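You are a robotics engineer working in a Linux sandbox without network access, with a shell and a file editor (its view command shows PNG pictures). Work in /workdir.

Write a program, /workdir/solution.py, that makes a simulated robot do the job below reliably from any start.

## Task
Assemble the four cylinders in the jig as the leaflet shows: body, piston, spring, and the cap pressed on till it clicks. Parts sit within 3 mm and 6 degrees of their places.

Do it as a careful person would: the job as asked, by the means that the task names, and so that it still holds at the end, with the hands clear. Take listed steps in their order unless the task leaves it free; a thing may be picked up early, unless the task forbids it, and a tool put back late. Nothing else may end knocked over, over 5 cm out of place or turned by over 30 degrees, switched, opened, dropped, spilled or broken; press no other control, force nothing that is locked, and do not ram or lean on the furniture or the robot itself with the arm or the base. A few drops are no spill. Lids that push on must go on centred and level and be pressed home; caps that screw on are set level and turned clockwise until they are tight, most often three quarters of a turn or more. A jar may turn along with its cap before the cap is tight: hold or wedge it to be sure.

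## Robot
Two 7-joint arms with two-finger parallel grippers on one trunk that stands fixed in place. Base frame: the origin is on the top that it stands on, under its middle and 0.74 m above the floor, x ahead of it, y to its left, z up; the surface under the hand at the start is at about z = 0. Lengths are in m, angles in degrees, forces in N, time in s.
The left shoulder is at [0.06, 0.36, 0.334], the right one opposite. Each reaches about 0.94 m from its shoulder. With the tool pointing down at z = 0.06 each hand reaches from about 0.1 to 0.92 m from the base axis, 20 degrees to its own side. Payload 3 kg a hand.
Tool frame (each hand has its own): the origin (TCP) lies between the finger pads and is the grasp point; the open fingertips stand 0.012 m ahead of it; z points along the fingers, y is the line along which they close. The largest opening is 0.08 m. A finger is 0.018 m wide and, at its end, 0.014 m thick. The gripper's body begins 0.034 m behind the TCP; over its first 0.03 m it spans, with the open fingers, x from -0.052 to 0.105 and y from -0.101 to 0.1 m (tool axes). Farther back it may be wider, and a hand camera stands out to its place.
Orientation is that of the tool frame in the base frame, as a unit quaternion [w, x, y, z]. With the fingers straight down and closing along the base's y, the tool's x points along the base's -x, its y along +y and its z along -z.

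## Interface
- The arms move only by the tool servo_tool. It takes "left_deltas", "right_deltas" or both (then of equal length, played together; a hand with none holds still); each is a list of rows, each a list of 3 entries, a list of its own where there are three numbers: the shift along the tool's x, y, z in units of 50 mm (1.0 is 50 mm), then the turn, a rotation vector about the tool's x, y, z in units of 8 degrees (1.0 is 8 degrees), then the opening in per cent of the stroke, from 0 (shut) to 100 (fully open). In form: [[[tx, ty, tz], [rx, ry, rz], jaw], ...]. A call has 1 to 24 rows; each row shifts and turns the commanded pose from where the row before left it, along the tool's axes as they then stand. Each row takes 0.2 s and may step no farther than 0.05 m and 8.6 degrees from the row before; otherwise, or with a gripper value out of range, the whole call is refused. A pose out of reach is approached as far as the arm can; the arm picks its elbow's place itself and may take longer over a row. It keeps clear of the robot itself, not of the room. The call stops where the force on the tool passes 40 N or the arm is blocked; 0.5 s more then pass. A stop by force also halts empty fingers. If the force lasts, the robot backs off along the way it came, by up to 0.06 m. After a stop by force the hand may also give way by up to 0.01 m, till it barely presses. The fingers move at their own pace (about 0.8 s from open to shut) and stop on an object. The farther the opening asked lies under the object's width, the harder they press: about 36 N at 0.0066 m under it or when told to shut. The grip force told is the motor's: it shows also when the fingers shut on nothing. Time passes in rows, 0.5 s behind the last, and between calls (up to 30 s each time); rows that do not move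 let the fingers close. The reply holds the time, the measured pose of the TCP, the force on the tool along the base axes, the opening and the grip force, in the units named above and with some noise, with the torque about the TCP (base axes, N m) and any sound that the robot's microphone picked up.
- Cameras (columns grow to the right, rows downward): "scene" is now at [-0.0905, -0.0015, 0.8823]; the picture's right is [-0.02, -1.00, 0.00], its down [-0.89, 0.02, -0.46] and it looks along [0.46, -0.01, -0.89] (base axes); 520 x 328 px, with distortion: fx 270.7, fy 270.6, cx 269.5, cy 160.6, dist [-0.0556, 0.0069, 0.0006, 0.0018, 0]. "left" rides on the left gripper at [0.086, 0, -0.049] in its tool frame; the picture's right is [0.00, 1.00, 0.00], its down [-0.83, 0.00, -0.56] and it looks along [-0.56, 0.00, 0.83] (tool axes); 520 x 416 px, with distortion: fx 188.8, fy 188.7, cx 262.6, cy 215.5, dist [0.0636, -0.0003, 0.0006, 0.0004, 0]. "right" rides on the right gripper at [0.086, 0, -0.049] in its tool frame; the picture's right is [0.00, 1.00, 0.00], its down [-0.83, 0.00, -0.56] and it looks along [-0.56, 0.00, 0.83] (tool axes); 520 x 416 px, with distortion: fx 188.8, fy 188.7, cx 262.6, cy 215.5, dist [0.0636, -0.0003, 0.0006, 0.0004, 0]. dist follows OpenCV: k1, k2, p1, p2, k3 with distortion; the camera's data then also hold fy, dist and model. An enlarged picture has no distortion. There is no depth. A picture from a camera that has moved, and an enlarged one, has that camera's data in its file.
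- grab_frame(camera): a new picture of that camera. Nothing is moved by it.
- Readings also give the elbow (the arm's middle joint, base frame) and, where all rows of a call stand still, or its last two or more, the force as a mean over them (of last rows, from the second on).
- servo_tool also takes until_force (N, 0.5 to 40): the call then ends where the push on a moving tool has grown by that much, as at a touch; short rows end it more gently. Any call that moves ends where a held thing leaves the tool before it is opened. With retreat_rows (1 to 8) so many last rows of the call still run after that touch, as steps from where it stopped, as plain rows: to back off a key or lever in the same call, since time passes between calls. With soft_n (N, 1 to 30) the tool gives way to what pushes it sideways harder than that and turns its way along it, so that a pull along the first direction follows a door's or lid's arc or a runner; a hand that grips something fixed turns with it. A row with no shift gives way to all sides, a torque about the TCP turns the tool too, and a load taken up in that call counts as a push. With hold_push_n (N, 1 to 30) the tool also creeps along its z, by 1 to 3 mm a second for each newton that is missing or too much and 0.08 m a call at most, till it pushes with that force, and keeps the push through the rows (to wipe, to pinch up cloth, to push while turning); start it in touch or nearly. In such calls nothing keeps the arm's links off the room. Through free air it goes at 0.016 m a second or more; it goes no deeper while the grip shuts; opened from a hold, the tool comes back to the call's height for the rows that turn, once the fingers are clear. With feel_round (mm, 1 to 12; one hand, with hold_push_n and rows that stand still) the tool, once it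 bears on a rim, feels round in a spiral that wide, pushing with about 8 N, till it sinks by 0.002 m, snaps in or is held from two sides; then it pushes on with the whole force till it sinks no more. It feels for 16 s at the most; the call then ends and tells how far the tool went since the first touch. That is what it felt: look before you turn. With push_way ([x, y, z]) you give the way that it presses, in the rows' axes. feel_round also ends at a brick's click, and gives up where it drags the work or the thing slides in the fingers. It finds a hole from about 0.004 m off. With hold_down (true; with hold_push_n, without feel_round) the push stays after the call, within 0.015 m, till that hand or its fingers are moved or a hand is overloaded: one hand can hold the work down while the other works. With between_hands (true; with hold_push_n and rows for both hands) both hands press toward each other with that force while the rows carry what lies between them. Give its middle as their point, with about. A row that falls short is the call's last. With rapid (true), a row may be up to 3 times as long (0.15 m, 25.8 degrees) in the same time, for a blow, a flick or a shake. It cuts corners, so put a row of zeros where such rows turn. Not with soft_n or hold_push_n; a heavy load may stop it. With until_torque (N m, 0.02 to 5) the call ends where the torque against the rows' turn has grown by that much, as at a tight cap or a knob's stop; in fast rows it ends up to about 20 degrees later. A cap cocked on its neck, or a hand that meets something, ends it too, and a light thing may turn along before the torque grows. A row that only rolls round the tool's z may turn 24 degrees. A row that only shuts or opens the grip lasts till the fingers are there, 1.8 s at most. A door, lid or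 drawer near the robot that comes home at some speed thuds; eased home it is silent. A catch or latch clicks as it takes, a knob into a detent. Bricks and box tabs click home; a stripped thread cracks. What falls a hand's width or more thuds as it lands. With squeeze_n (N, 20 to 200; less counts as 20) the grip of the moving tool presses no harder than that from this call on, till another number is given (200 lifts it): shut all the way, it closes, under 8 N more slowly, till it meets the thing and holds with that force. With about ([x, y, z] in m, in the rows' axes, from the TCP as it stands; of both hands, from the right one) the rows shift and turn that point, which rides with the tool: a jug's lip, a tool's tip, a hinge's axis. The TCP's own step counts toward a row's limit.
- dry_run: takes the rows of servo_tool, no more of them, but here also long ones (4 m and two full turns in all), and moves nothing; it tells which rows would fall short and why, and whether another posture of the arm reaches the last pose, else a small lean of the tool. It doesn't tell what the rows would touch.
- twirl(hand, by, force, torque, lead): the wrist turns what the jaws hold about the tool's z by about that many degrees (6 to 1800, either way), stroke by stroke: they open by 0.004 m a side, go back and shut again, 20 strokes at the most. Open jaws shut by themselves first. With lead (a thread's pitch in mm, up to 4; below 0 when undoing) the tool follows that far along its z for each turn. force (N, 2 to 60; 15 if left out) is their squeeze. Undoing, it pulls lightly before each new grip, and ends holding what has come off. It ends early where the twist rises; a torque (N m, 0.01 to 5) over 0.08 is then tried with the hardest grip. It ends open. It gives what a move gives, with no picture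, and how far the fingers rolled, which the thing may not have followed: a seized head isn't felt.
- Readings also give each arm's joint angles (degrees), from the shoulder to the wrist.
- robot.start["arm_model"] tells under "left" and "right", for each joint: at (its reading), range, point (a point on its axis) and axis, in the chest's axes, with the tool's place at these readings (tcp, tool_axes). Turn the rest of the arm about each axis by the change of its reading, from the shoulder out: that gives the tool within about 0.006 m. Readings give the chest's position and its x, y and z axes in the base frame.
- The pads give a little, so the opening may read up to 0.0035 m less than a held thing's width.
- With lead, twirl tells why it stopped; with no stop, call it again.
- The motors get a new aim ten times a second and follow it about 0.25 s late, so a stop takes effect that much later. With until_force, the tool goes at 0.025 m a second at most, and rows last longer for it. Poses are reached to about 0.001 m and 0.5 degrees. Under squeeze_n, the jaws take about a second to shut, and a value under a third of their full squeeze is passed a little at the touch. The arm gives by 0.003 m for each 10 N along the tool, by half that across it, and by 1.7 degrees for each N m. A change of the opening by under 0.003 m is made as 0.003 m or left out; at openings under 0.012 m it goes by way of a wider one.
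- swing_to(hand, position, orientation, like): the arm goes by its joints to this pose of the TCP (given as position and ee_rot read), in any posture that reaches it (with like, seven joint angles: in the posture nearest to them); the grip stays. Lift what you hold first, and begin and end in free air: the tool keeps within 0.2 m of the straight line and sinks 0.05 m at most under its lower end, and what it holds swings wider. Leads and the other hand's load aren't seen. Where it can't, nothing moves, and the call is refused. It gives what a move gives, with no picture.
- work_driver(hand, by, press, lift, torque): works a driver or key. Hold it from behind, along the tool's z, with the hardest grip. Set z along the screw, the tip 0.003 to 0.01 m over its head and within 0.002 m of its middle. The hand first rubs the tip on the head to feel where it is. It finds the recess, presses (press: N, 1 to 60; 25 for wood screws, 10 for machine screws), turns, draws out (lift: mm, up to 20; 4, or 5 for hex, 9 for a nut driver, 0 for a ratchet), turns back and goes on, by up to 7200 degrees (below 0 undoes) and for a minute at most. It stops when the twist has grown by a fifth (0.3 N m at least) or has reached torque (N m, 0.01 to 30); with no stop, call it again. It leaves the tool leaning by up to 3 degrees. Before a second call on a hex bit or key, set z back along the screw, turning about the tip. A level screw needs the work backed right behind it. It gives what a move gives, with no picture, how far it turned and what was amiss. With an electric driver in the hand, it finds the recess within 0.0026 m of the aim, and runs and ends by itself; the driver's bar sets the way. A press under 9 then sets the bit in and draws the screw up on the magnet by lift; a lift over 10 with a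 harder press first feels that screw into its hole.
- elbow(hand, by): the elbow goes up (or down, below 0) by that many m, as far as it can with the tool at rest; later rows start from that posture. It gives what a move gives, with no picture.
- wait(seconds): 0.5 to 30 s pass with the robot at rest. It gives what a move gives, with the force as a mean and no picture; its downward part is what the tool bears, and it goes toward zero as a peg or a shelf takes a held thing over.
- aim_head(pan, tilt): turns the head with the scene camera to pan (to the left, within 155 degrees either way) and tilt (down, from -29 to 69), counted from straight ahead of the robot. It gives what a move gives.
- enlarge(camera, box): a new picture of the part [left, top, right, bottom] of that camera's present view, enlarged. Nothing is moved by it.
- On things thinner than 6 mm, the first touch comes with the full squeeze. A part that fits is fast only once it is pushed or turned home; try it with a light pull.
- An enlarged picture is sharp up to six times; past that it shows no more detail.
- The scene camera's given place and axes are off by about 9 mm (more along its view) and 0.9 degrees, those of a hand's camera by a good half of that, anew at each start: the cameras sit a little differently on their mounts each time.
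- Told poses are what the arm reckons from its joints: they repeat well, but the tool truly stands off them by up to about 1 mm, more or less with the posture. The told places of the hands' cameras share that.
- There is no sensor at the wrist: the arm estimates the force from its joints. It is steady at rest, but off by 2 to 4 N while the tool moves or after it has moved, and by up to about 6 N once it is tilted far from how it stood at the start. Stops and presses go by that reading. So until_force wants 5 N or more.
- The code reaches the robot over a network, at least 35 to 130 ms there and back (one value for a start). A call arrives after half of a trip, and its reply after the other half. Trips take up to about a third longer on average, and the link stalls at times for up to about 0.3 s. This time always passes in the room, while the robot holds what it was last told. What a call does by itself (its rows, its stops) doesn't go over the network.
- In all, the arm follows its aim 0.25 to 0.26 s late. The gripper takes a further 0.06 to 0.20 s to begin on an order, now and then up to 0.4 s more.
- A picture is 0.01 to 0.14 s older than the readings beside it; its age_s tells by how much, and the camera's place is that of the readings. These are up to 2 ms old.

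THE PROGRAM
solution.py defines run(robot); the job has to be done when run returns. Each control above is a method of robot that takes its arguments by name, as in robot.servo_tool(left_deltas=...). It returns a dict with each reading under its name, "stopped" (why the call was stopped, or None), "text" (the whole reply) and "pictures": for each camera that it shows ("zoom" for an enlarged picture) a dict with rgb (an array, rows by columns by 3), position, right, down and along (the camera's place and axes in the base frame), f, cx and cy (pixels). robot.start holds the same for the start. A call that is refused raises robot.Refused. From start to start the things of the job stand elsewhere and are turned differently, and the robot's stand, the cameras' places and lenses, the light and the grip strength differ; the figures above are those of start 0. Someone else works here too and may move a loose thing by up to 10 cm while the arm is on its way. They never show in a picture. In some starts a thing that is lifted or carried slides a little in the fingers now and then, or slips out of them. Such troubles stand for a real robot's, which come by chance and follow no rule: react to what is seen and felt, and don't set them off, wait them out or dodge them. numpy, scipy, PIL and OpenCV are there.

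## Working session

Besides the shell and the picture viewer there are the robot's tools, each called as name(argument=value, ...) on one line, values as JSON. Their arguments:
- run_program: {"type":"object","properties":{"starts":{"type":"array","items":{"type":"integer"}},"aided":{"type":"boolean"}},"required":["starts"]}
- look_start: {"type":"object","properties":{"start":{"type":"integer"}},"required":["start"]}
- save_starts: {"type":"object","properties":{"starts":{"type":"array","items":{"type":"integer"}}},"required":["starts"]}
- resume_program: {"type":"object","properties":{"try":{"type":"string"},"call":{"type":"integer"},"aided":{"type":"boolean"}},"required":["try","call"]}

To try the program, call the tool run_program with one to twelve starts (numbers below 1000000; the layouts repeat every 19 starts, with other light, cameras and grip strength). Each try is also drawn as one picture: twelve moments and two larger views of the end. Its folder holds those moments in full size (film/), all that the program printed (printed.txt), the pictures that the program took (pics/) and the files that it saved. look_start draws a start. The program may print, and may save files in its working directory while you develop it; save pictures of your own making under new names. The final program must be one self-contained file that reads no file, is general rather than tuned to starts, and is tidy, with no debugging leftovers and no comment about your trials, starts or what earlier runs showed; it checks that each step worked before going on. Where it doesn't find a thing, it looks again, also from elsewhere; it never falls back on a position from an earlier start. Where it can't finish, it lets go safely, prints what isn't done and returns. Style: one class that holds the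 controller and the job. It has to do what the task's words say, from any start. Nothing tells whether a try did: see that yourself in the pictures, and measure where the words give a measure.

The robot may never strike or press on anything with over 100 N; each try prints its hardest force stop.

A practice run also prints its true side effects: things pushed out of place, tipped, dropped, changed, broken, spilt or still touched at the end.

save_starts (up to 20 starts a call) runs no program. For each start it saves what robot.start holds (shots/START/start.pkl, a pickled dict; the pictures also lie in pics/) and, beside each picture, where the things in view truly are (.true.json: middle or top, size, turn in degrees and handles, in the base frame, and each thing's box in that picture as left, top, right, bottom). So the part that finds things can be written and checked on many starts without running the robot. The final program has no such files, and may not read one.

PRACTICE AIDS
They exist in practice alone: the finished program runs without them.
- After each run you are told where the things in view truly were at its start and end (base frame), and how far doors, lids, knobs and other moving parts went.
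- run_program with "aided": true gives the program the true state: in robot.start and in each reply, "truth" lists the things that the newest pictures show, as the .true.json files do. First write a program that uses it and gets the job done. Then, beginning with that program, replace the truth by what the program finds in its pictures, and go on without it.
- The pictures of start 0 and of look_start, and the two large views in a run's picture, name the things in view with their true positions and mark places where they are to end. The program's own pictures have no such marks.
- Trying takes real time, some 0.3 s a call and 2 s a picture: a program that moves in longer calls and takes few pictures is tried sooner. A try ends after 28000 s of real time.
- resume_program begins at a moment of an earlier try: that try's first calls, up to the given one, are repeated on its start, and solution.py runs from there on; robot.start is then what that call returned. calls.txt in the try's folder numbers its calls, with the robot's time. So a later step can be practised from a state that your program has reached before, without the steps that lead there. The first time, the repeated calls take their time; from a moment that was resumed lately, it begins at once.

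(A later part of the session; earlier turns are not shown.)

```bash
cd /workdir && cat src/20_motion.py src/30_travel.py
```

```text
class Assembler:
    """Holds the controller for both arms and the job."""

    def __init__(self, robot):
        self.robot = robot
        self.state = robot.start
        self.jaw = {hand: 100.0 for hand in HANDS}
        self.mount = {camera: np.zeros(6) for camera in HANDS + ("scene",)}
        self.jig = {}
        self.held = dict.fromkeys(HANDS)
        self.bumps, self.chance = {hand: [] for hand in HANDS}, np.random.default_rng(0)
        self.hand_skin = np.vstack([box_skin(low, high, 0.008) for low, high in HAND_BOXES])
        self.link_skin = 0.07 * unit(box_skin(-np.ones(3), np.ones(3), 0.4))
        self.bench = self.heights = np.full(MAP_SHAPE, 0.18, np.float32)
        self.parts, self.doubted, self.failed_grasps = [], [], []
        self.last_seen, self.search_stands = None, list(SEARCH_STANDS)
        self.seats, self.wanted, self.stacks = [], [], []
        self.clicked, self.pressed = set(), set()
        self.seat_cost = functools.cache(self.seat_cost)
        self.lens = {camera: make_view(robot.start["pictures"][camera]) for camera in self.mount}
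        self.arm = {}
        for hand in HANDS:
            model, chest = robot.start["arm_model"][hand], np.array(robot.start["chest position"])
            self.arm[hand] = SimpleNamespace(
                at=np.radians(model["at"]), range=np.radians(model["range"]), axes=unit(np.array(model["axis"])),
                points=np.array(model["point"]) + chest, tcp=np.array(model["tcp"]) + chest,
                tool=Rotation.from_matrix(np.array(model["tool_axes"]).T).as_matrix())

    # ---------------------------------------------------------------- kinematics

    def pose(self, hand):
        w, x, y, z = self.state[f"{hand}_ee_rot"]
        return np.array(self.state[f"{hand}_position"], float), Rotation.from_quat([x, y, z, w]).as_matrix()

    def joints(self, hand):
        return np.radians(self.state[f"{hand}_joint angles"])

    def shoulder(self, hand):
        return self.arm[hand].points[0]

    def outward(self, hand, point):
        """The level vector from a hand's shoulder to a point."""
        return (np.asarray(point) - self.shoulder(hand)) * [1, 1, 0]

    def chain(self, hand, joints):
        """The tool's place and axes, and each joint's point and axis, at these joint angles."""
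        arm = self.arm[hand]
        turn, shift, points, axes = np.eye(3), np.zeros(3), [], []
        for point, axis, angle in zip(arm.points, arm.axes, joints - arm.at):
            points.append(turn @ point + shift)
            axes.append(turn @ axis)
            step = turned(axes[-1] * angle)
            turn, shift = step @ turn, step @ (shift - points[-1]) + points[-1]
        return turn @ arm.tcp + shift, turn @ arm.tool, np.array(points), np.array(axes)

    def overrun(self, hand, joints, room):
        low, high = self.arm[hand].range.T
        return joints - np.clip(joints, low + room, high - room)

    def solve(self, hand, place, axes, joints):
        """The joint angles nearest to the given ones for a tool pose, or None."""
        for _ in range(20):
            tcp, tool, points, spins = self.chain(hand, joints)
            error = np.r_[place - tcp, 0.3 * tool @ turn_between(tool, axes)]
            if np.linalg.norm(error) < 5e-4:
                return joints
            slope = np.vstack([np.cross(spins, tcp - points).T, 0.3 * spins.T])
            joints = joints + np.linalg.solve(slope.T @ slope + 2e-5 * np.eye(7), slope.T @ error)
        return None

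    def strain(self, hand, joints):
        """How awkward postures are: near joint ends, with the elbow swung out or the wrist flipped."""
        over = self.overrun(hand, joints, JOINT_ROOM) / JOINT_ROOM
        strain = 4 * np.sum(over ** 2, -1) + 1.5 * joints[..., 2] ** 2 + 0.2 * joints[..., 4] ** 2
        return np.where(self.overrun(hand, joints, JOINT_LEAST_ROOM).any(-1), np.inf, strain)

    def postures(self, hand, place, axes):
        """The easiest posture of each kind for a tool pose, as (strain, joints), from a scan of the last joint."""
        tcp, _, points, spins = self.chain(hand, np.zeros(7))
        upper, fore, wrist_to_tcp = points[3] - points[0], points[4] - points[3], tcp - points[4]
        signs = np.round(spins.sum(1))
        q7 = np.tile(np.arange(*self.arm[hand].range[6], 0.03), 2) * signs[6]
        sixth = Rotation.from_matrix(axes) * Rotation.from_euler("z", -q7[:, None])
        back = sixth.inv().apply(points[0] - place + sixth.apply(wrist_to_tcp))
        bend = (np.sum(back ** 2, 1) - upper @ upper - fore @ fore) / (2 * np.linalg.norm(upper) * np.linalg.norm(fore))
        q4 = np.arctan2(upper[0], upper[2]) - np.arctan2(fore[0], fore[2]) + np.arccos(np.clip(bend, -1, 1))
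        fourth_back = -Rotation.from_euler("y", -q4[:, None]).apply(upper) - fore
        sine = -back[:, 1] / fourth_back[:, 0]
        q5 = np.arcsin(np.clip(sine, -1, 1))
        q5 = np.where(np.arange(len(q5)) < len(q5) // 2, q5, wrapped(np.pi - q5))
        q6 = wrapped(np.arctan2(fourth_back[:, 0] * np.cos(q5), fourth_back[:, 2]) - np.arctan2(back[:, 0], back[:, 2]))
        third = (sixth * Rotation.from_euler("YZY", -np.c_[q6, q5, q4])).as_matrix()
        q3 = np.arctan(-third[:, 2, 1] / (third[:, 2, 0] + 1e-12))
        second = third @ Rotation.from_euler("z", -q3[:, None]).as_matrix()
        q1, q2 = np.arctan2(-second[:, 0, 1], second[:, 1, 1]), np.arctan2(-second[:, 2, 0], second[:, 2, 2])
        joints = np.c_[q1, q2, q3, q4, q5, q6, q7] * signs
        strain = np.where((abs(bend) < 0.97) & (abs(sine) < 1), self.strain(hand, joints), np.inf)
        kinds = np.digitize(joints[:, 4], np.radians([-70, 70]))
        best = [np.argmin(np.where(kinds == kind, strain, np.inf)) for kind in np.unique(kinds[np.isfinite(strain)])]
        return [(float(strain[k]), joints[k]) for k in sorted(best, key=lambda k: strain[k])]

    def follow(self, hand, joints, poses, room=0.7 * JOINT_LEAST_ROOM):
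        """The postures along straight tool moves through these poses, or None where a joint runs out."""
        start, path = self.chain(hand, joints)[:2], [joints]
        allowed = abs(self.overrun(hand, joints, room))
        for end in poses:
            for place, axes in between(start, end, 0.04, 15):
                joints = self.solve(hand, place, axes, joints)
                if joints is None or (abs(self.overrun(hand, joints, room)) > allowed).any():
                    return None
                path.append(joints)
            start = end
        return path

    def easiest(self, options, like=None):
        """Poses, given as (cost, hand, place, axes), each with a posture, in the order of cost and strain together."""
        order = itertools.count()
        queue = sorted((cost, next(order), hand, place, axes, None) for cost, hand, place, axes in options)
        while queue:
            cost, _, hand, place, axes, joints = heapq.heappop(queue)
            if joints is not None:
                yield hand, place, axes, joints
                continue
            for strain, joints in self.postures(hand, place, axes):
                change = abs(joints - (self.joints(hand) if like is None else like))
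                total = cost + strain + 0.1 * change.max() + 0.3 * change[4]
                heapq.heappush(queue, (total, next(order), hand, place, axes, joints))

    # ---------------------------------------------------------------- motion

    def trail(self, hand, poses, step):
        """The tool's pose and all the steps from there through these poses."""
        trail = [self.pose(hand)]
        for end in poses:
            trail += between(trail[-1], end, step, 8)
        return trail

    def rows(self, hand, poses, step):
        return [[((place - last) @ last_axes / 0.05).tolist(), (np.degrees(turn_between(last_axes, axes)) / 8).tolist(), self.jaw[hand]]
                for (last, last_axes), (place, axes) in itertools.pairwise(self.trail(hand, poses, step))]

    def take_reply(self, hand, reply):
        """Keeps a move's readings, with any click or loss that it tells of; tells whether the move ran to its end."""
        self.state = reply
        if re.search("heard.*(snap|click)", reply["text"]):
            self.clicked |= {k for k, seat in enumerate(self.seats) if len(self.stacks[k]) >= 3
                             and np.linalg.norm((seat.place - self.pose(hand)[0])[:2]) < 0.02}
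        if "left the tool" in str(reply["stopped"]):
            self.last_seen = self.pose(hand)[0]
        return not reply["stopped"] and not re.search("out of reach|leant", reply["text"])

    def servo(self, hand, rows, **options):
        """Plays rows; tells whether they all ran."""
        return all(self.take_reply(hand, self.robot.servo_tool(**{f"{hand}_deltas": rows[first:first + 24]}, **options))
                   for first in range(0, len(rows), 24))

    def glide(self, hand, place, axes=None, step=0.03, **options):
        axes = self.pose(hand)[1] if axes is None else axes
        return self.servo(hand, self.rows(hand, [(np.asarray(place, float), axes)], step), **options)

    def swing(self, hand, place, axes, joints, splits=2):
        """Goes to a posture by the joints, in two halves if the whole is refused; tells whether it got there."""
        x, y, z, w = Rotation.from_matrix(axes).as_quat()
        try:
            return self.take_reply(hand, self.robot.swing_to(hand=hand, position=[float(v) for v in place],
                                                             orientation=[w, x, y, z], like=np.degrees(joints).tolist()))
        except self.robot.Refused:
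            self.state, halfway = dict(self.state, stopped=None), (self.joints(hand) + joints) / 2
        halves = [(*self.chain(hand, halfway)[:2], halfway), (place, axes, joints)]
        return splits > 0 and all(self.swing(hand, *half, splits - 1) for half in halves)

    def stay(self, hand, **options):
        return self.servo(hand, [[[0, 0, 0], [0, 0, 0], self.jaw[hand]]] * 3, **options)

    def set_jaw(self, hand, opening, **options):
        self.jaw[hand] = float(np.clip(opening / STROKE, 0, 1) * 100)
        self.stay(hand, **options)

    # ---------------------------------------------------------------- travel

    def tool_room(self, place, axes, skin):
        """How far points of the tool stay over the things on the bench and off the arms' feet."""
        points = place + skin @ axes.T
        room = np.min(points[:, 2] - self.heights[map_cells(points)])
        low = points[points[:, 2] < 0.45, :2]
        for hand in HANDS:
            room = min(room, 2 * (np.linalg.norm(low - self.shoulder(hand)[:2], axis=1).min(initial=1) - FOOT_RADIUS))
        return room

    def arm_room(self, hand, joints):
        """How far the elbow, forearm and wrist stay off the bench, the walls and the other arm's foot."""
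        points, spins = self.chain(hand, joints)[2:]
        elbow, wrist = points[3], points[4]
        middles = np.array([elbow - 0.05 * spins[3], elbow + 0.05 * spins[3], (elbow + wrist) / 2,
                            wrist - 0.08 * spins[5], wrist, wrist + 0.08 * spins[5], points[6]])
        skin = (middles[:, None] + self.link_skin).reshape(-1, 3)
        foot = self.shoulder(HANDS[1 - HANDS.index(hand)])[:2]
        return min(np.min(skin[:, 2] - self.heights[map_cells(skin)]),
                   np.linalg.norm(skin[:, :2] - foot, axis=1).min() - FOOT_RADIUS)

    def rooms(self, hand, path):
        """The room of the tool with its load, and that of the arm, at each posture; none where the arm has met something."""
        load = [skin_of(self.held[hand])[::7]] if self.held[hand] else []
        skin = np.vstack([self.hand_skin, finger_skin(self.state[f"{hand}_opening"])] + load)
        for joints in path:
            bumped = any(abs(joints - bump).max() < 0.15 for bump in self.bumps[hand])
            yield self.tool_room(*self.chain(hand, joints)[:2], skin), self.arm_room(hand, joints) - bumped

    def is_clear(self, hand, path, margin):
        return all(tool > margin and arm > 0 for tool, arm in self.rooms(hand, path))

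    def gate(self, hand, place, height, radius):
        """A place raised to a height; with a radius, also drawn in to easy reach and kept so far from the arms' feet."""
        outward = self.outward(hand, place)
        place = place - unit(outward) * max(np.linalg.norm(outward) - EASY_REACH, 0) * (radius > 0)
        outward = min((self.outward(arm, place) for arm in HANDS), key=np.linalg.norm)
        return place + UP * max(height - place[2], 0) + unit(outward) * max(radius - np.linalg.norm(outward), 0)

    def lane(self, hand, joints, height, radius, strict=True):
        """Poses that lead from a posture up and out to its gate, and the posture there; None if there is no way."""
        place, axes = self.chain(hand, joints)[:2]
        for radius, knee in itertools.product(np.unique(np.maximum(radius, (0, 0.28, 0.32, 0.37, 0.42))), (0.045, 0.02, 0.0)):
            poses = [(self.gate(hand, place, min(height, place[2] + knee), 0), axes), (self.gate(hand, place, height, radius), axes)]
            path = self.follow(hand, joints, poses, 0.7 * JOINT_LEAST_ROOM * strict)
            if path and (not strict or self.is_clear(hand, path[1:], 0.0) and self.strain(hand, path[-1]) < 4):
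                return poses, path[-1]
        return None

    def route(self, hand, now, joints):
        """A clear way between two postures: poses to leave by, the posture to swing to (or None), poses to end by."""
        goal, drift = self.chain(hand, joints)[:2], 0.2 if joints is PARKED else 0.6

        def suits(poses, margin):
            path = self.follow(hand, now, poses)
            fits = path and self.strain(hand, path[-1]) < self.strain(hand, joints) + 0.5
            return fits and abs(path[-1] - joints).max() < drift and self.is_clear(hand, path[1:-1], margin)

        if abs(now - joints).max() < 1.3 and suits([goal], 0.008):
            return [goal], None, []
        for height, radius in ((0.11, 0), (0.15, 0), (0.15, 0.26), (0.22, 0.26), (0.3, 0.32), (0.36, 0.37)):
            out = self.lane(hand, now, height, radius) or self.lane(hand, now, height, radius, strict=False)
            back = self.lane(hand, joints, height, radius)
            if out is None or back is None:
                continue
            sweep = np.linspace(out[1], back[1], 2 + int(abs(back[1] - out[1]).max() / 0.12))
            if not self.is_clear(hand, sweep[1:-1], 0.015):
                continue
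            across, ending = [self.chain(hand, step)[:2] for step in sweep[1:-1]], back[0][::-1] + [goal]
            if abs(back[1] - out[1]).max() < 1.8 and suits(out[0] + across + ending, 0.0):
                return out[0] + across + ending, None, []
            if height > 0.12:
                return out[0], back[1], ending
        return None

    def take_route(self, hand, place, axes, joints):
        """Follows a clear way to a pose, if there is one; tells whether the tool is then there, in about that posture."""
        route = self.route(hand, self.joints(hand), joints)
        if route is not None:
            leaving, posture, ending = route
            (ending or leaving)[-1] = (place, axes)
            if self.run_through(hand, leaving) and posture is not None and self.swing_through(hand, *ending[0], posture):
                self.run_through(hand, ending)
        return np.linalg.norm(self.pose(hand)[0] - place) < 0.004 and abs(self.joints(hand) - joints).max() < 0.8

    def travel(self, hand, place, axes, joints):
        """Takes the tool to a pose in that posture, over whatever stands between; at need by way of the parked posture."""
        bumps = len(self.bumps[hand])
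        for direct in (True, True, False):
            if not direct and (self.is_parked(hand) or not self.route(hand, PARKED, joints) or not self.withdraw(hand)):
                break
            if self.take_route(hand, place, axes, joints):
                return True
            if len(self.bumps[hand]) > bumps:
                break
        return False

    def has_bumped(self, hand):
        """Whether the last move met something; that posture is shunned from then on."""
        bumped = re.search("blocked|passed its limit", str(self.state["stopped"]))
        if bumped:
            self.bumps[hand].append(self.joints(hand))
        return bool(bumped)

    def run_through(self, hand, poses):
        """Follows poses; an arm that meets something goes a little way back as it came."""
        trail = self.trail(hand, poses, 0.04)
        if self.servo(hand, self.rows(hand, poses, 0.04)):
            return True
        if self.has_bumped(hand):
            place, axes = self.pose(hand)
            nearest = np.argmin([np.linalg.norm(np.r_[place - step[0], 0.3 * turn_between(axes, step[1])]) for step in trail])
            self.servo(hand, self.rows(hand, trail[max(nearest - 3, 0):max(nearest, 1)][::-1], 0.03))
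        return False

    def swing_through(self, hand, place, axes, joints):
        """Swings to a posture; an arm that meets something swings back."""
        start = (*self.pose(hand), self.joints(hand))
        if self.swing(hand, place, axes, joints):
            return True
        if self.has_bumped(hand):
            self.swing(hand, *start)
        return False

    def ease_off(self, hand):
        """Gets a little out of a tight spot: straight up while low, else by the small swing that leaves most room."""
        (place, axes), now = self.pose(hand), self.joints(hand)
        if place[2] < 0.25 and self.run_through(hand, [(place + UP * 0.05, axes)]):
            return
        ways = unit(self.chance.normal(size=(150, 7)) + 2 * unit(PARKED - now))
        ends = [joints for joints in now + 0.45 * ways if not self.overrun(hand, joints, 0.02).any()]
        merits = [np.minimum(list(self.rooms(hand, np.linspace(now, joints, 4)[1:])), 0.03).sum()
                  + 0.1 * min(self.chain(hand, joints)[0][2], 0.4) - 0.02 * np.linalg.norm(joints - PARKED) for joints in ends]
        for k in np.argsort(merits)[-1:]:
            self.swing_through(hand, *self.chain(hand, ends[k])[:2], ends[k])

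    def withdraw(self, hand):
        """Raises an arm over its own foot, out of the other's way and the head camera's; tells whether it is there."""
        for _ in range(10):
            if self.is_parked(hand) or self.take_route(hand, *self.chain(hand, PARKED)[:2], PARKED):
                return True
            self.ease_off(hand)
        return False

    def go_to_best(self, options, margin=0.01, like=None):
        """Goes to the easiest of some poses that is clear."""
        clear = (choice for choice in self.easiest(options, like) if self.is_clear(choice[0], [choice[3]], margin))
        return any(self.travel(*choice) for choice in itertools.islice(clear, 5))

    def is_parked(self, hand):
        return abs(self.joints(hand) - PARKED).max() < 0.3

    def park(self, hand):
        if not self.withdraw(hand):
            raise RuntimeError(f"the {hand} arm could not be raised out of the way")

    def take_turn(self, hand):
        self.park(HANDS[1 - HANDS.index(hand)])
```

```bash
cd /workdir && cat src/50_search.py src/17_grasp.py src/16_find.py
```

```text
    # ---------------------------------------------------------------- finding the parts

    def update_map(self, more=()):
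        self.heights = with_things(self.bench, [*self.parts, *sum(self.stacks, []), *more])

    def scan(self, hand, spots, height=0.35):
        """Enlarged views of squares of the bench, each with the whole picture from the same stand."""
        self.take_turn(hand)
        self.set_jaw(hand, STROKE)
        tiles = []
        for spot in spots:
            if self.look_down(hand, spot, height, 0):
                whole, reach = self.frame(hand), 0.34 * height
                tiles.append(self.enlarge(hand, spot + box_skin((-reach, -reach, 0), np.array([reach, reach, 0.01]), 1)))
                tiles[-1].spot, tiles[-1].reach, tiles[-1].whole = spot, reach, whole
        return tiles

    def scan_half(self, hand, shift=0.0, height=0.35):
        """Scans that side of the station on which an arm stands."""
        side = 1 if hand == "left" else -1
        spots = [on_jig(self.jig[hand], [ahead + shift, side * (aside + shift), -STRIP_HEIGHT])
                 for k, aside in enumerate((0.06, 0.19, 0.32, 0.44)) for ahead in (-0.07, 0.08, 0.23)[::(-1) ** k]]
        return self.scan(hand, spots, height)

    def survey(self):
        """Finds the jig, calibrates both hand cameras on it, maps the bench and lists the parts."""
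        for hand in HANDS:
            self.park(hand)
        rough = self.find_jig()
        self.heights = fenced(guessed_heights(rough), rough)
        self.bench = np.zeros(MAP_SHAPE, np.float32)
        tiles, hues, labels = [], [], []
        for hand in HANDS:
            self.take_turn(hand)
            labels += self.calibrate(hand, rough)
            half = self.scan_half(hand)
            hues += [bench_hue([tile.whole for tile in half], self.jig[hand])] * len(half)
            tiles += half
        jig = np.mean([self.jig[hand] for hand in HANDS], 0)
        self.bench = fenced(survey_heights([tile.whole for tile in tiles], hues), jig)
        for label in label_middles():
            colour = colour_at(labels, on_jig(jig, [label]))
            piston = "silver piston" if colour == "black" else "black piston"
            self.wanted.append([f"{colour} body", piston, "spring", "cap"])
            self.seats.append(make_thing("seat", on_jig(jig, label + [SEAT_BEHIND_STRIP, 0, 0])))
            self.stacks.append([])
        for name in PARTS:
            self.note_parts(tiles, name)
        self.bench = with_stock(self.bench, self.parts + self.seats)

    def missing(self, name):
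        """How many parts of a kind are neither in the jig nor known on the bench."""
        return sum(self.wanted, []).count(name) - sum(thing.name == name for thing in self.parts + sum(self.stacks, []))

    def is_open(self, thing):
        """Whether a part could be here, with what is known to stand about and what close looks have not borne out."""
        low = ndimage.minimum(self.bench[map_cells(middle_of(thing) + 0.015 * spokes(UP, heading(0), 8))]) < 0.06
        others = self.parts + sum(self.stacks, [])
        doubts = sum(other.name == thing.name and gap(thing, other) < 0.008 for other in self.doubted)
        return low and thing.place[0] > 0.05 and doubts < 3 and all(gap(thing, other) > 0.4 * (thing.width + other.width) + 0.004 for other in others)

    def note_parts(self, tiles, name):
        """Adds the missing parts of a kind that these views show, standing ones first."""
        for tilt in (0,) + PARTS[name][5]:
            if self.missing(name) > 0:
                for _, thing in find_parts(tiles, name, tilt, self.is_open)[:self.missing(name)]:
                    if name == "spring":
                        thing.place += UP * (self.floor_at(middle_of(thing)) - lowest(thing))
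                    self.parts.append(thing)
        self.update_map()

    def floor_at(self, point):
        """The height of the bench, or of the tray, under a point."""
        return min(self.bench[map_cells(point + 0.006 * spokes(UP, heading(0), 8))].min(), TRAY_FLOOR)

    def search_near(self, hand, name, point):
        """Looks for a missing part around a point, in widening rounds."""
        for offsets in ([(-0.05, 0), (0.05, 0)], [(0.06, 0.1), (-0.06, 0.1), (-0.06, -0.1), (0.06, -0.1)]):
            if self.missing(name) > 0:
                self.note_parts(self.scan(hand, [np.append(point[:2] + offset, 0) for offset in offsets]), name)

    def search_all(self):
        """Looks for missing parts all over the station, from other stands than before."""
        shift, height = self.search_stands.pop(0)
        for hand in HANDS:
            if any(self.missing(name) > 0 for name in PARTS):
                tiles = self.scan_half(hand, shift, height)
                for name in PARTS:
                    self.note_parts(tiles, name)

    def measure(self, hand, things, reach, yaw, like=None):
        """Things as they stand now, from a close view straight down; None if they aren't seen within reach."""
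        first = things[0]
        if not self.look_down(hand, middle_of(first), 0.16, yaw, like):
            return None
        view = self.enlarge(hand, middle_of(first) + (0.025 + reach) * box_skin(-np.ones(3), np.ones(3), 2) * [1, 1, 0.3])
        return fit_spring(view, first, reach) if first.name == "spring" else fit_rigid(view, things, reach)


def tip_depth(tilt):
    """How far the fingers' lowest corners lie under the TCP."""
    return 0.012 * np.cos(np.radians(tilt)) + 0.009 * abs(np.sin(np.radians(tilt)))


def lowest_tcp(tilt):
    """How near to the bench the TCP may come at a tilt, for the fingertips, the side block and the camera."""
    sine, cosine = np.sin(np.radians(tilt)), np.cos(np.radians(tilt))
    return max(tip_depth(tilt) + 0.0015, max(0.052 * sine, -0.105 * sine) - 0.034 * cosine + 0.006)


def setting_height(held, tilt):
    """The TCP's height at which a held part touches the bench."""
    return -lowest(carried(held, np.zeros(3), tool_axes(0, tilt)))


def righting_tilt(held):
    """The tool's tilt that holds a part most nearly upright while the hand can still bring it down to the bench."""
    upright = np.degrees(np.arctan2(held.axis[0], -held.axis[2]))
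    tilt = np.clip(upright, *TILT_RANGE)
    for farther in np.linspace(tilt, upright, 1 + int(abs(upright - tilt) / 3))[1:]:
        if setting_height(held, farther) < lowest_tcp(farther):
            break
        tilt = farther
    return float(tilt)


def lean_of(axis):
    return np.degrees(np.arccos(np.clip(axis[2], -1, 1)))


def lean_left(held):
    """The angle by which a held part still leans at that tilt."""
    return lean_of(tool_axes(0, righting_tilt(held)) @ held.axis)


def as_held(thing, place, axes):
    """A part in the frame of a tool that shuts on it here; a spring is counted whichever end up suits best."""
    held = in_tool(thing, place, axes)
    return min(held, make_thing(held.name, held.place + held.axis * held.height, -held.axis), key=lean_left) if thing.name == "spring" else held


def settled(thing):
    """A part as it comes to rest when it is let go on the bench."""
    tilt = min((0,) + thing.tilts, key=lambda tilt: abs(tilt - lean_of(thing.axis)))
    return resting(thing.name, (middle_of(thing) if tilt else thing.place) * [1, 1, 0], tilt, azimuth(thing.axis))


def sweep_of(thing, place, axes):
    """How far a finger pushes a part along when the tool shuts on it at this pose."""
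    return abs((thing.place + thing.axis * thing.grip - place) @ axes[:, 1])


def opening_for(thing, place, axes):
    return round(thing.width + JAW_ROOM + 2 * sweep_of(thing, place, axes), 3)


def grasps(thing):
    """Tool poses that take a part: (cost, place, axes, part as held).

    One that can't right it may still move it into the open. Out of a corner, one finger sweeps a spring to the middle.
    """
    grip = thing.place + thing.axis * thing.grip
    tips = max(grip[2] - 0.006, lowest(thing) + 0.0015)
    nudges = [(0, 0, 0), (0, 0, 0.004), (-0.003, 0, 0), (0.003, 0, 0)] + [(-0.007, 0, 0), (0.007, 0, 0)] * (not stands(thing))
    sweeps = [(0.007, aside, 0) for aside in (-0.026, -0.014, 0, 0.014, 0.026) if thing.name == "spring"]
    for turn, tilt, (shift, aside, lift) in [*itertools.product(range(0, 360, 15), (0, -10, -20, 15, 30, 42), nudges),
                                             *itertools.product(range(0, 360, 5), [42], sweeps)]:
        yaw = azimuth(thing.axis) + turn
        place, axes = np.append(grip[:2], tips + tip_depth(tilt) + lift) + heading(yaw) * shift, tool_axes(yaw, tilt)
        askew, off_middle = abs(axes[:, 1] @ thing.axis), abs((grip - place) @ axes[:, 0])
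        if (askew < 0.3 or thing.name == "spring") and off_middle < 0.0088:
            held = as_held(thing, place, axes)
            righting = righting_tilt(held)
            fall = max(lowest_tcp(righting) - setting_height(held, righting), 0)
            cost = abs(tilt) / 30 + np.interp(lean_left(held), (22, 54, 100, 180), (0, 8, 9, 20)) + 3 * askew * (askew < 0.99) + 600 * fall
            cost += 250 * abs(shift) + (250 if stands(thing) else 600) * lift + 30 * np.sqrt(abs(aside))
            yield cost, place + axes[:, 1] * aside, axes, held


def colour_at(views, points, things=()):
    """The name of the colour that the views show at these points."""
    colours = [np.zeros((1, 3))]
    for view in views:
        pixels = project(view, points)
        shown = in_picture(view, pixels) & ~is_hidden(things, points, view.place)
        colours.append(sample(smoothed(view), pixels[None])[0][shown] / np.median(view.rgb @ GREY))
    red, green, blue = colour = np.median(np.vstack(colours), 0)
    if red > 1.5 * max(green, blue):
        return "red"
    if blue > 1.45 * red:
        return "blue"
    return "black" if colour @ GREY < 0.78 else "silver"


def colour_of(views, thing):
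    """The colour of a part's face, or of its side if it lies."""
    corners = shape_of(thing.section)[0]
    radius, height = thing.face if stands(thing) else corners[np.argmax(corners[:, 0])] + [0, 0.002]
    return colour_at(views, thing.place + height * thing.axis + radius * spokes(thing.axis, UP, 48), [thing])


def ring_map(grey, step):
    """How much each cell is the middle of a bright, glittering ring of wire: a standing spring from above."""
    def blurred(image, by):
        return cv2.GaussianBlur(image, (0, 0), by / step)

    glitter = np.log(blurred(abs(blurred(grey, 0.00025) - blurred(grey, 0.0007)), 0.0004) + 0.01) / 2
    cues, scores = blurred(np.dstack([grey, glitter]), 0.0005), 0
    for way in spokes(UP, heading(0), 16)[:, :2]:
        inside, wire, outside = (np.roll(cues, np.rint(way * radius / step).astype(int), (0, 1))
                                 for radius in (0.0032, 0.0062, 0.0092))
        scores = scores + np.tanh(np.maximum(np.minimum(wire - inside, 2 * (wire - outside)) / 0.3, -0.3))
    return scores.mean(2) / 16


def coil_map(grey, step, axis):
    """How much each cell is the middle of a short run of coils: a spring that lies along this axis."""
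    grey = grey - cv2.GaussianBlur(grey, (0, 0), 0.00125 / step)
    phase = np.tensordot(axis[:2], np.indices(grey.shape), 1) * step * 2 * np.pi / COIL_PITCH
    wave = np.hypot(*(cv2.GaussianBlur(np.float32(grey * part(phase)), (0, 0), 0.0015 / step) for part in (np.cos, np.sin)))
    wave /= wave + 0.02
    around = level_grid((-0.016, -0.016), (0.016 + step / 2,) * 2, 0, step)
    along, across = abs(around @ axis), abs(around @ np.cross(UP, axis))
    inside, beside = np.uint8((along < 0.0045) & (across < 0.003)), np.float32((along < 0.005) & (abs(across - 0.013) < 0.002))
    return cv2.erode(wave, inside) - cv2.filter2D(wave, -1, beside / beside.sum())


def fit_coils(view, spring):
    """How evenly a lying spring is striped, and the spring turned square to its stripes."""
    around = level_grid((-0.007,) * 2, (0.0071,) * 2, 0, 0.00025)
    grey = np.log(sample(view.rgb, project(view, middle_of(spring) + UP * 0.005 + around)).min(2) + 15)
    ripple, weights = grey - ndimage.gaussian_filter(grey, 5), np.maximum(1 - np.sum((around / 0.007) ** 2, 2) ** 2, 0)
    ways = spokes(UP, heading(0), 180)[:90]
    waves = abs(np.tensordot(weights * ripple, np.exp(2j * np.pi * around @ ways.T / COIL_PITCH), 2))
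    evenness = waves.max() / np.sqrt(weights.sum() * np.sum(weights * ripple ** 2) / 2 + 1e-9)
    return float(evenness), moved([spring], 0, UP * np.radians(azimuth(ways[np.argmax(waves)]) - COIL_SLANT - azimuth(spring.axis)))[0]


def spring_maps(view, springs, reach, step):
    """Like match_map, for springs, whose wire shows no clean outline."""
    shifts = level_grid((-reach - 0.016,) * 2, (reach + 0.016,) * 2, 0, step)
    pixels = project(view, middle_of(springs[0]) + UP * 0.0035 + shifts)
    grey = np.log(sample(view.rgb, pixels).min(2) + 15)
    maps = np.array([ring_map(grey, step) if stands(spring) else coil_map(grey, step, spring.axis) for spring in springs])
    inner = slice(int(0.016 / step), -int(0.016 / step))
    return shifts[inner, inner], (maps * in_picture(view, pixels, 16))[:, inner, inner]


def sightings(view, things, reach, step):
    """Where a view seems to show a part in one of these poses, shifted by up to reach: (score, part), best first."""
    is_spring = things[0].name == "spring"
    shifts, maps = spring_maps(view, things, reach, step / 2) if is_spring else match_map(view, things, reach, step)
    best, seen = maps.max(0), []
    for row, column in np.argwhere((best == ndimage.maximum_filter(best, 25 if is_spring else 15)) & (best > 0.3)):
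        near = np.s_[max(row - 8, 0):row + 9, max(column - 8, 0):column + 9]
        weights = np.maximum(best[near] - 0.8 * best[row, column], 0)
        shift = np.tensordot(weights, shifts[near], 2) / weights.sum()
        score, thing = float(best[row, column]), moved([things[np.argmax(maps[:, row, column])]], shift)[0]
        if is_spring and not stands(thing):
            evenness, thing = fit_coils(view, thing)
            score = np.sqrt(score * evenness)
        seen.append((score, thing))
    return sorted(seen, key=lambda sighting: -sighting[0])


def poses_of(name, spot, tilt):
    """A part over a spot at one tilt, turned every way that looks different."""
    yaws = range(0, 180 if name == "spring" else 360, 15) if tilt % 180 else [0]
    return [resting(name, spot, tilt, yaw) for yaw in yaws]


def free_ways(thing):
    """The shifts, and for a part that lies the turn, that are open to it."""
    return np.vstack([np.eye(6)[:3]] + [np.r_[0, 0, 0, UP / 0.02]] * int(abs(thing.axis[2]) < 0.7))


def gap(first, second):
    return np.linalg.norm((middle_of(first) - middle_of(second))[:2])


def with_things(heights, things):
    heights = heights.copy()
    for points in map(skin_of, things):
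        np.maximum.at(heights, map_cells(points), points[:, 2])
    return with_slopes(heights)


def find_parts(tiles, name, tilt, is_open):
    """The parts of one kind, at one tilt, that overlapping views from above show: (score, part), best first."""
    floors = (0.003, CHUTE_FLOOR) if "body" in name else (0.003,)
    seen = [(score, thing, tile) for tile in tiles for floor in floors
            for score, thing in sightings(tile, poses_of(name, tile.spot + UP * floor, tilt), tile.reach, 0.001) if is_open(thing)]
    seen.sort(key=lambda sighting: -sighting[0])
    found = []
    for _ in range(25):
        if not seen:
            break
        score, thing, first = seen[0]
        seen = [other for other in seen if gap(other[1], thing) > 0.012]
        if name != "spring":
            views = [tile for tile in tiles if in_picture(tile, project(tile, thing.place), 20)]
            views = sorted(views, key=lambda tile: np.linalg.norm(tile.place - thing.place))[:4] or [first]
            thing, = refine(views, [thing], free_ways(thing), (0.001, 0.0005))
            scores = np.sort(scorer(views, [thing], 0.0005)())[int(len(views) > 2):]
            score = scores.mean() * (colour_of(views, thing) == thing.colour)
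        if score > SEARCH_SCORE and lowest(thing) > -0.004 and all(gap(thing, other) > 0.012 for _, other in found):
            found.append((score, thing))
    return sorted(found, key=lambda sighting: -sighting[0])


def fit_spring(view, spring, reach):
    """A spring where a close view shows it, standing or lying, or None."""
    floor = np.append(middle_of(spring)[:2], lowest(spring))
    seen = [sighting for tilt in (0, 90) for sighting in sightings(view, poses_of("spring", floor, tilt), reach, 0.0005)]
    score, spring = max(seen, key=lambda sighting: sighting[0], default=(0, None))
    return [spring] if score > CLOSE_SCORE else None


def fit_rigid(view, things, reach):
    """Things that stand on each other where a close view shows them, or None."""
    first = things[0]
    guesses = [first] if stands(first) else [moved([first], 0, UP * turn)[0] for turn in np.radians(np.arange(-30, 31, 6))]
    for _, seen in sightings(view, guesses, reach, 0.0005)[:1]:
        things = refine([view], [seen] + moved(things, seen.place - first.place)[1:], np.delete(free_ways(first), 2, 0))
        if scorer([view], things, 0.0004)()[0] > 0.4:
            return things
    return None


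def fit_held(view, thing, tcp, across):
    """A held part where a view shows it, or None. It slides down easily; any other shift has to show plainly."""
    def score(things):
        return scorer([view], things, 0.0004)()[0]

    ahead, pitch = np.cross(across, UP), across / 0.02
    ways = np.array([[*across, 0, 0, 0], [*UP, 0, 0, 0], [*ahead, 0, 0, 0], [*np.cross(pitch, middle_of(thing) - tcp), *pitch]])
    if thing.name == "spring":
        best = refine([view], [thing], ways[:1])
    else:
        best = max((refine([view], moved([thing], -UP * slide), ways[:2]) for slide in (0, 0.003, 0.006)), key=score)
        free = max((refine([view], moved([thing], shift), ways) for shift in 0.004 * np.array([0 * UP, -UP, ahead, -ahead])), key=score)
        best = free if score(free) > score(best) + 0.08 else best
    return best[0] if score(best) > 0.35 else None


def presence(view, thing, below):
    """How well a view shows a part where it belongs, in or on those below it; of a spring the top coil counts."""
    view.screens = below
    shown = make_thing("coil", thing.place + UP * 0.0133) if thing.name == "spring" else thing
    shown, = refine([view], [shown], np.eye(6)[:2], (0.001, 0.0004))
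    return scorer([view], [shown], 0.0004)()[0] * (thing.name != "cap" or colour_of([view], shown) == thing.colour)
```

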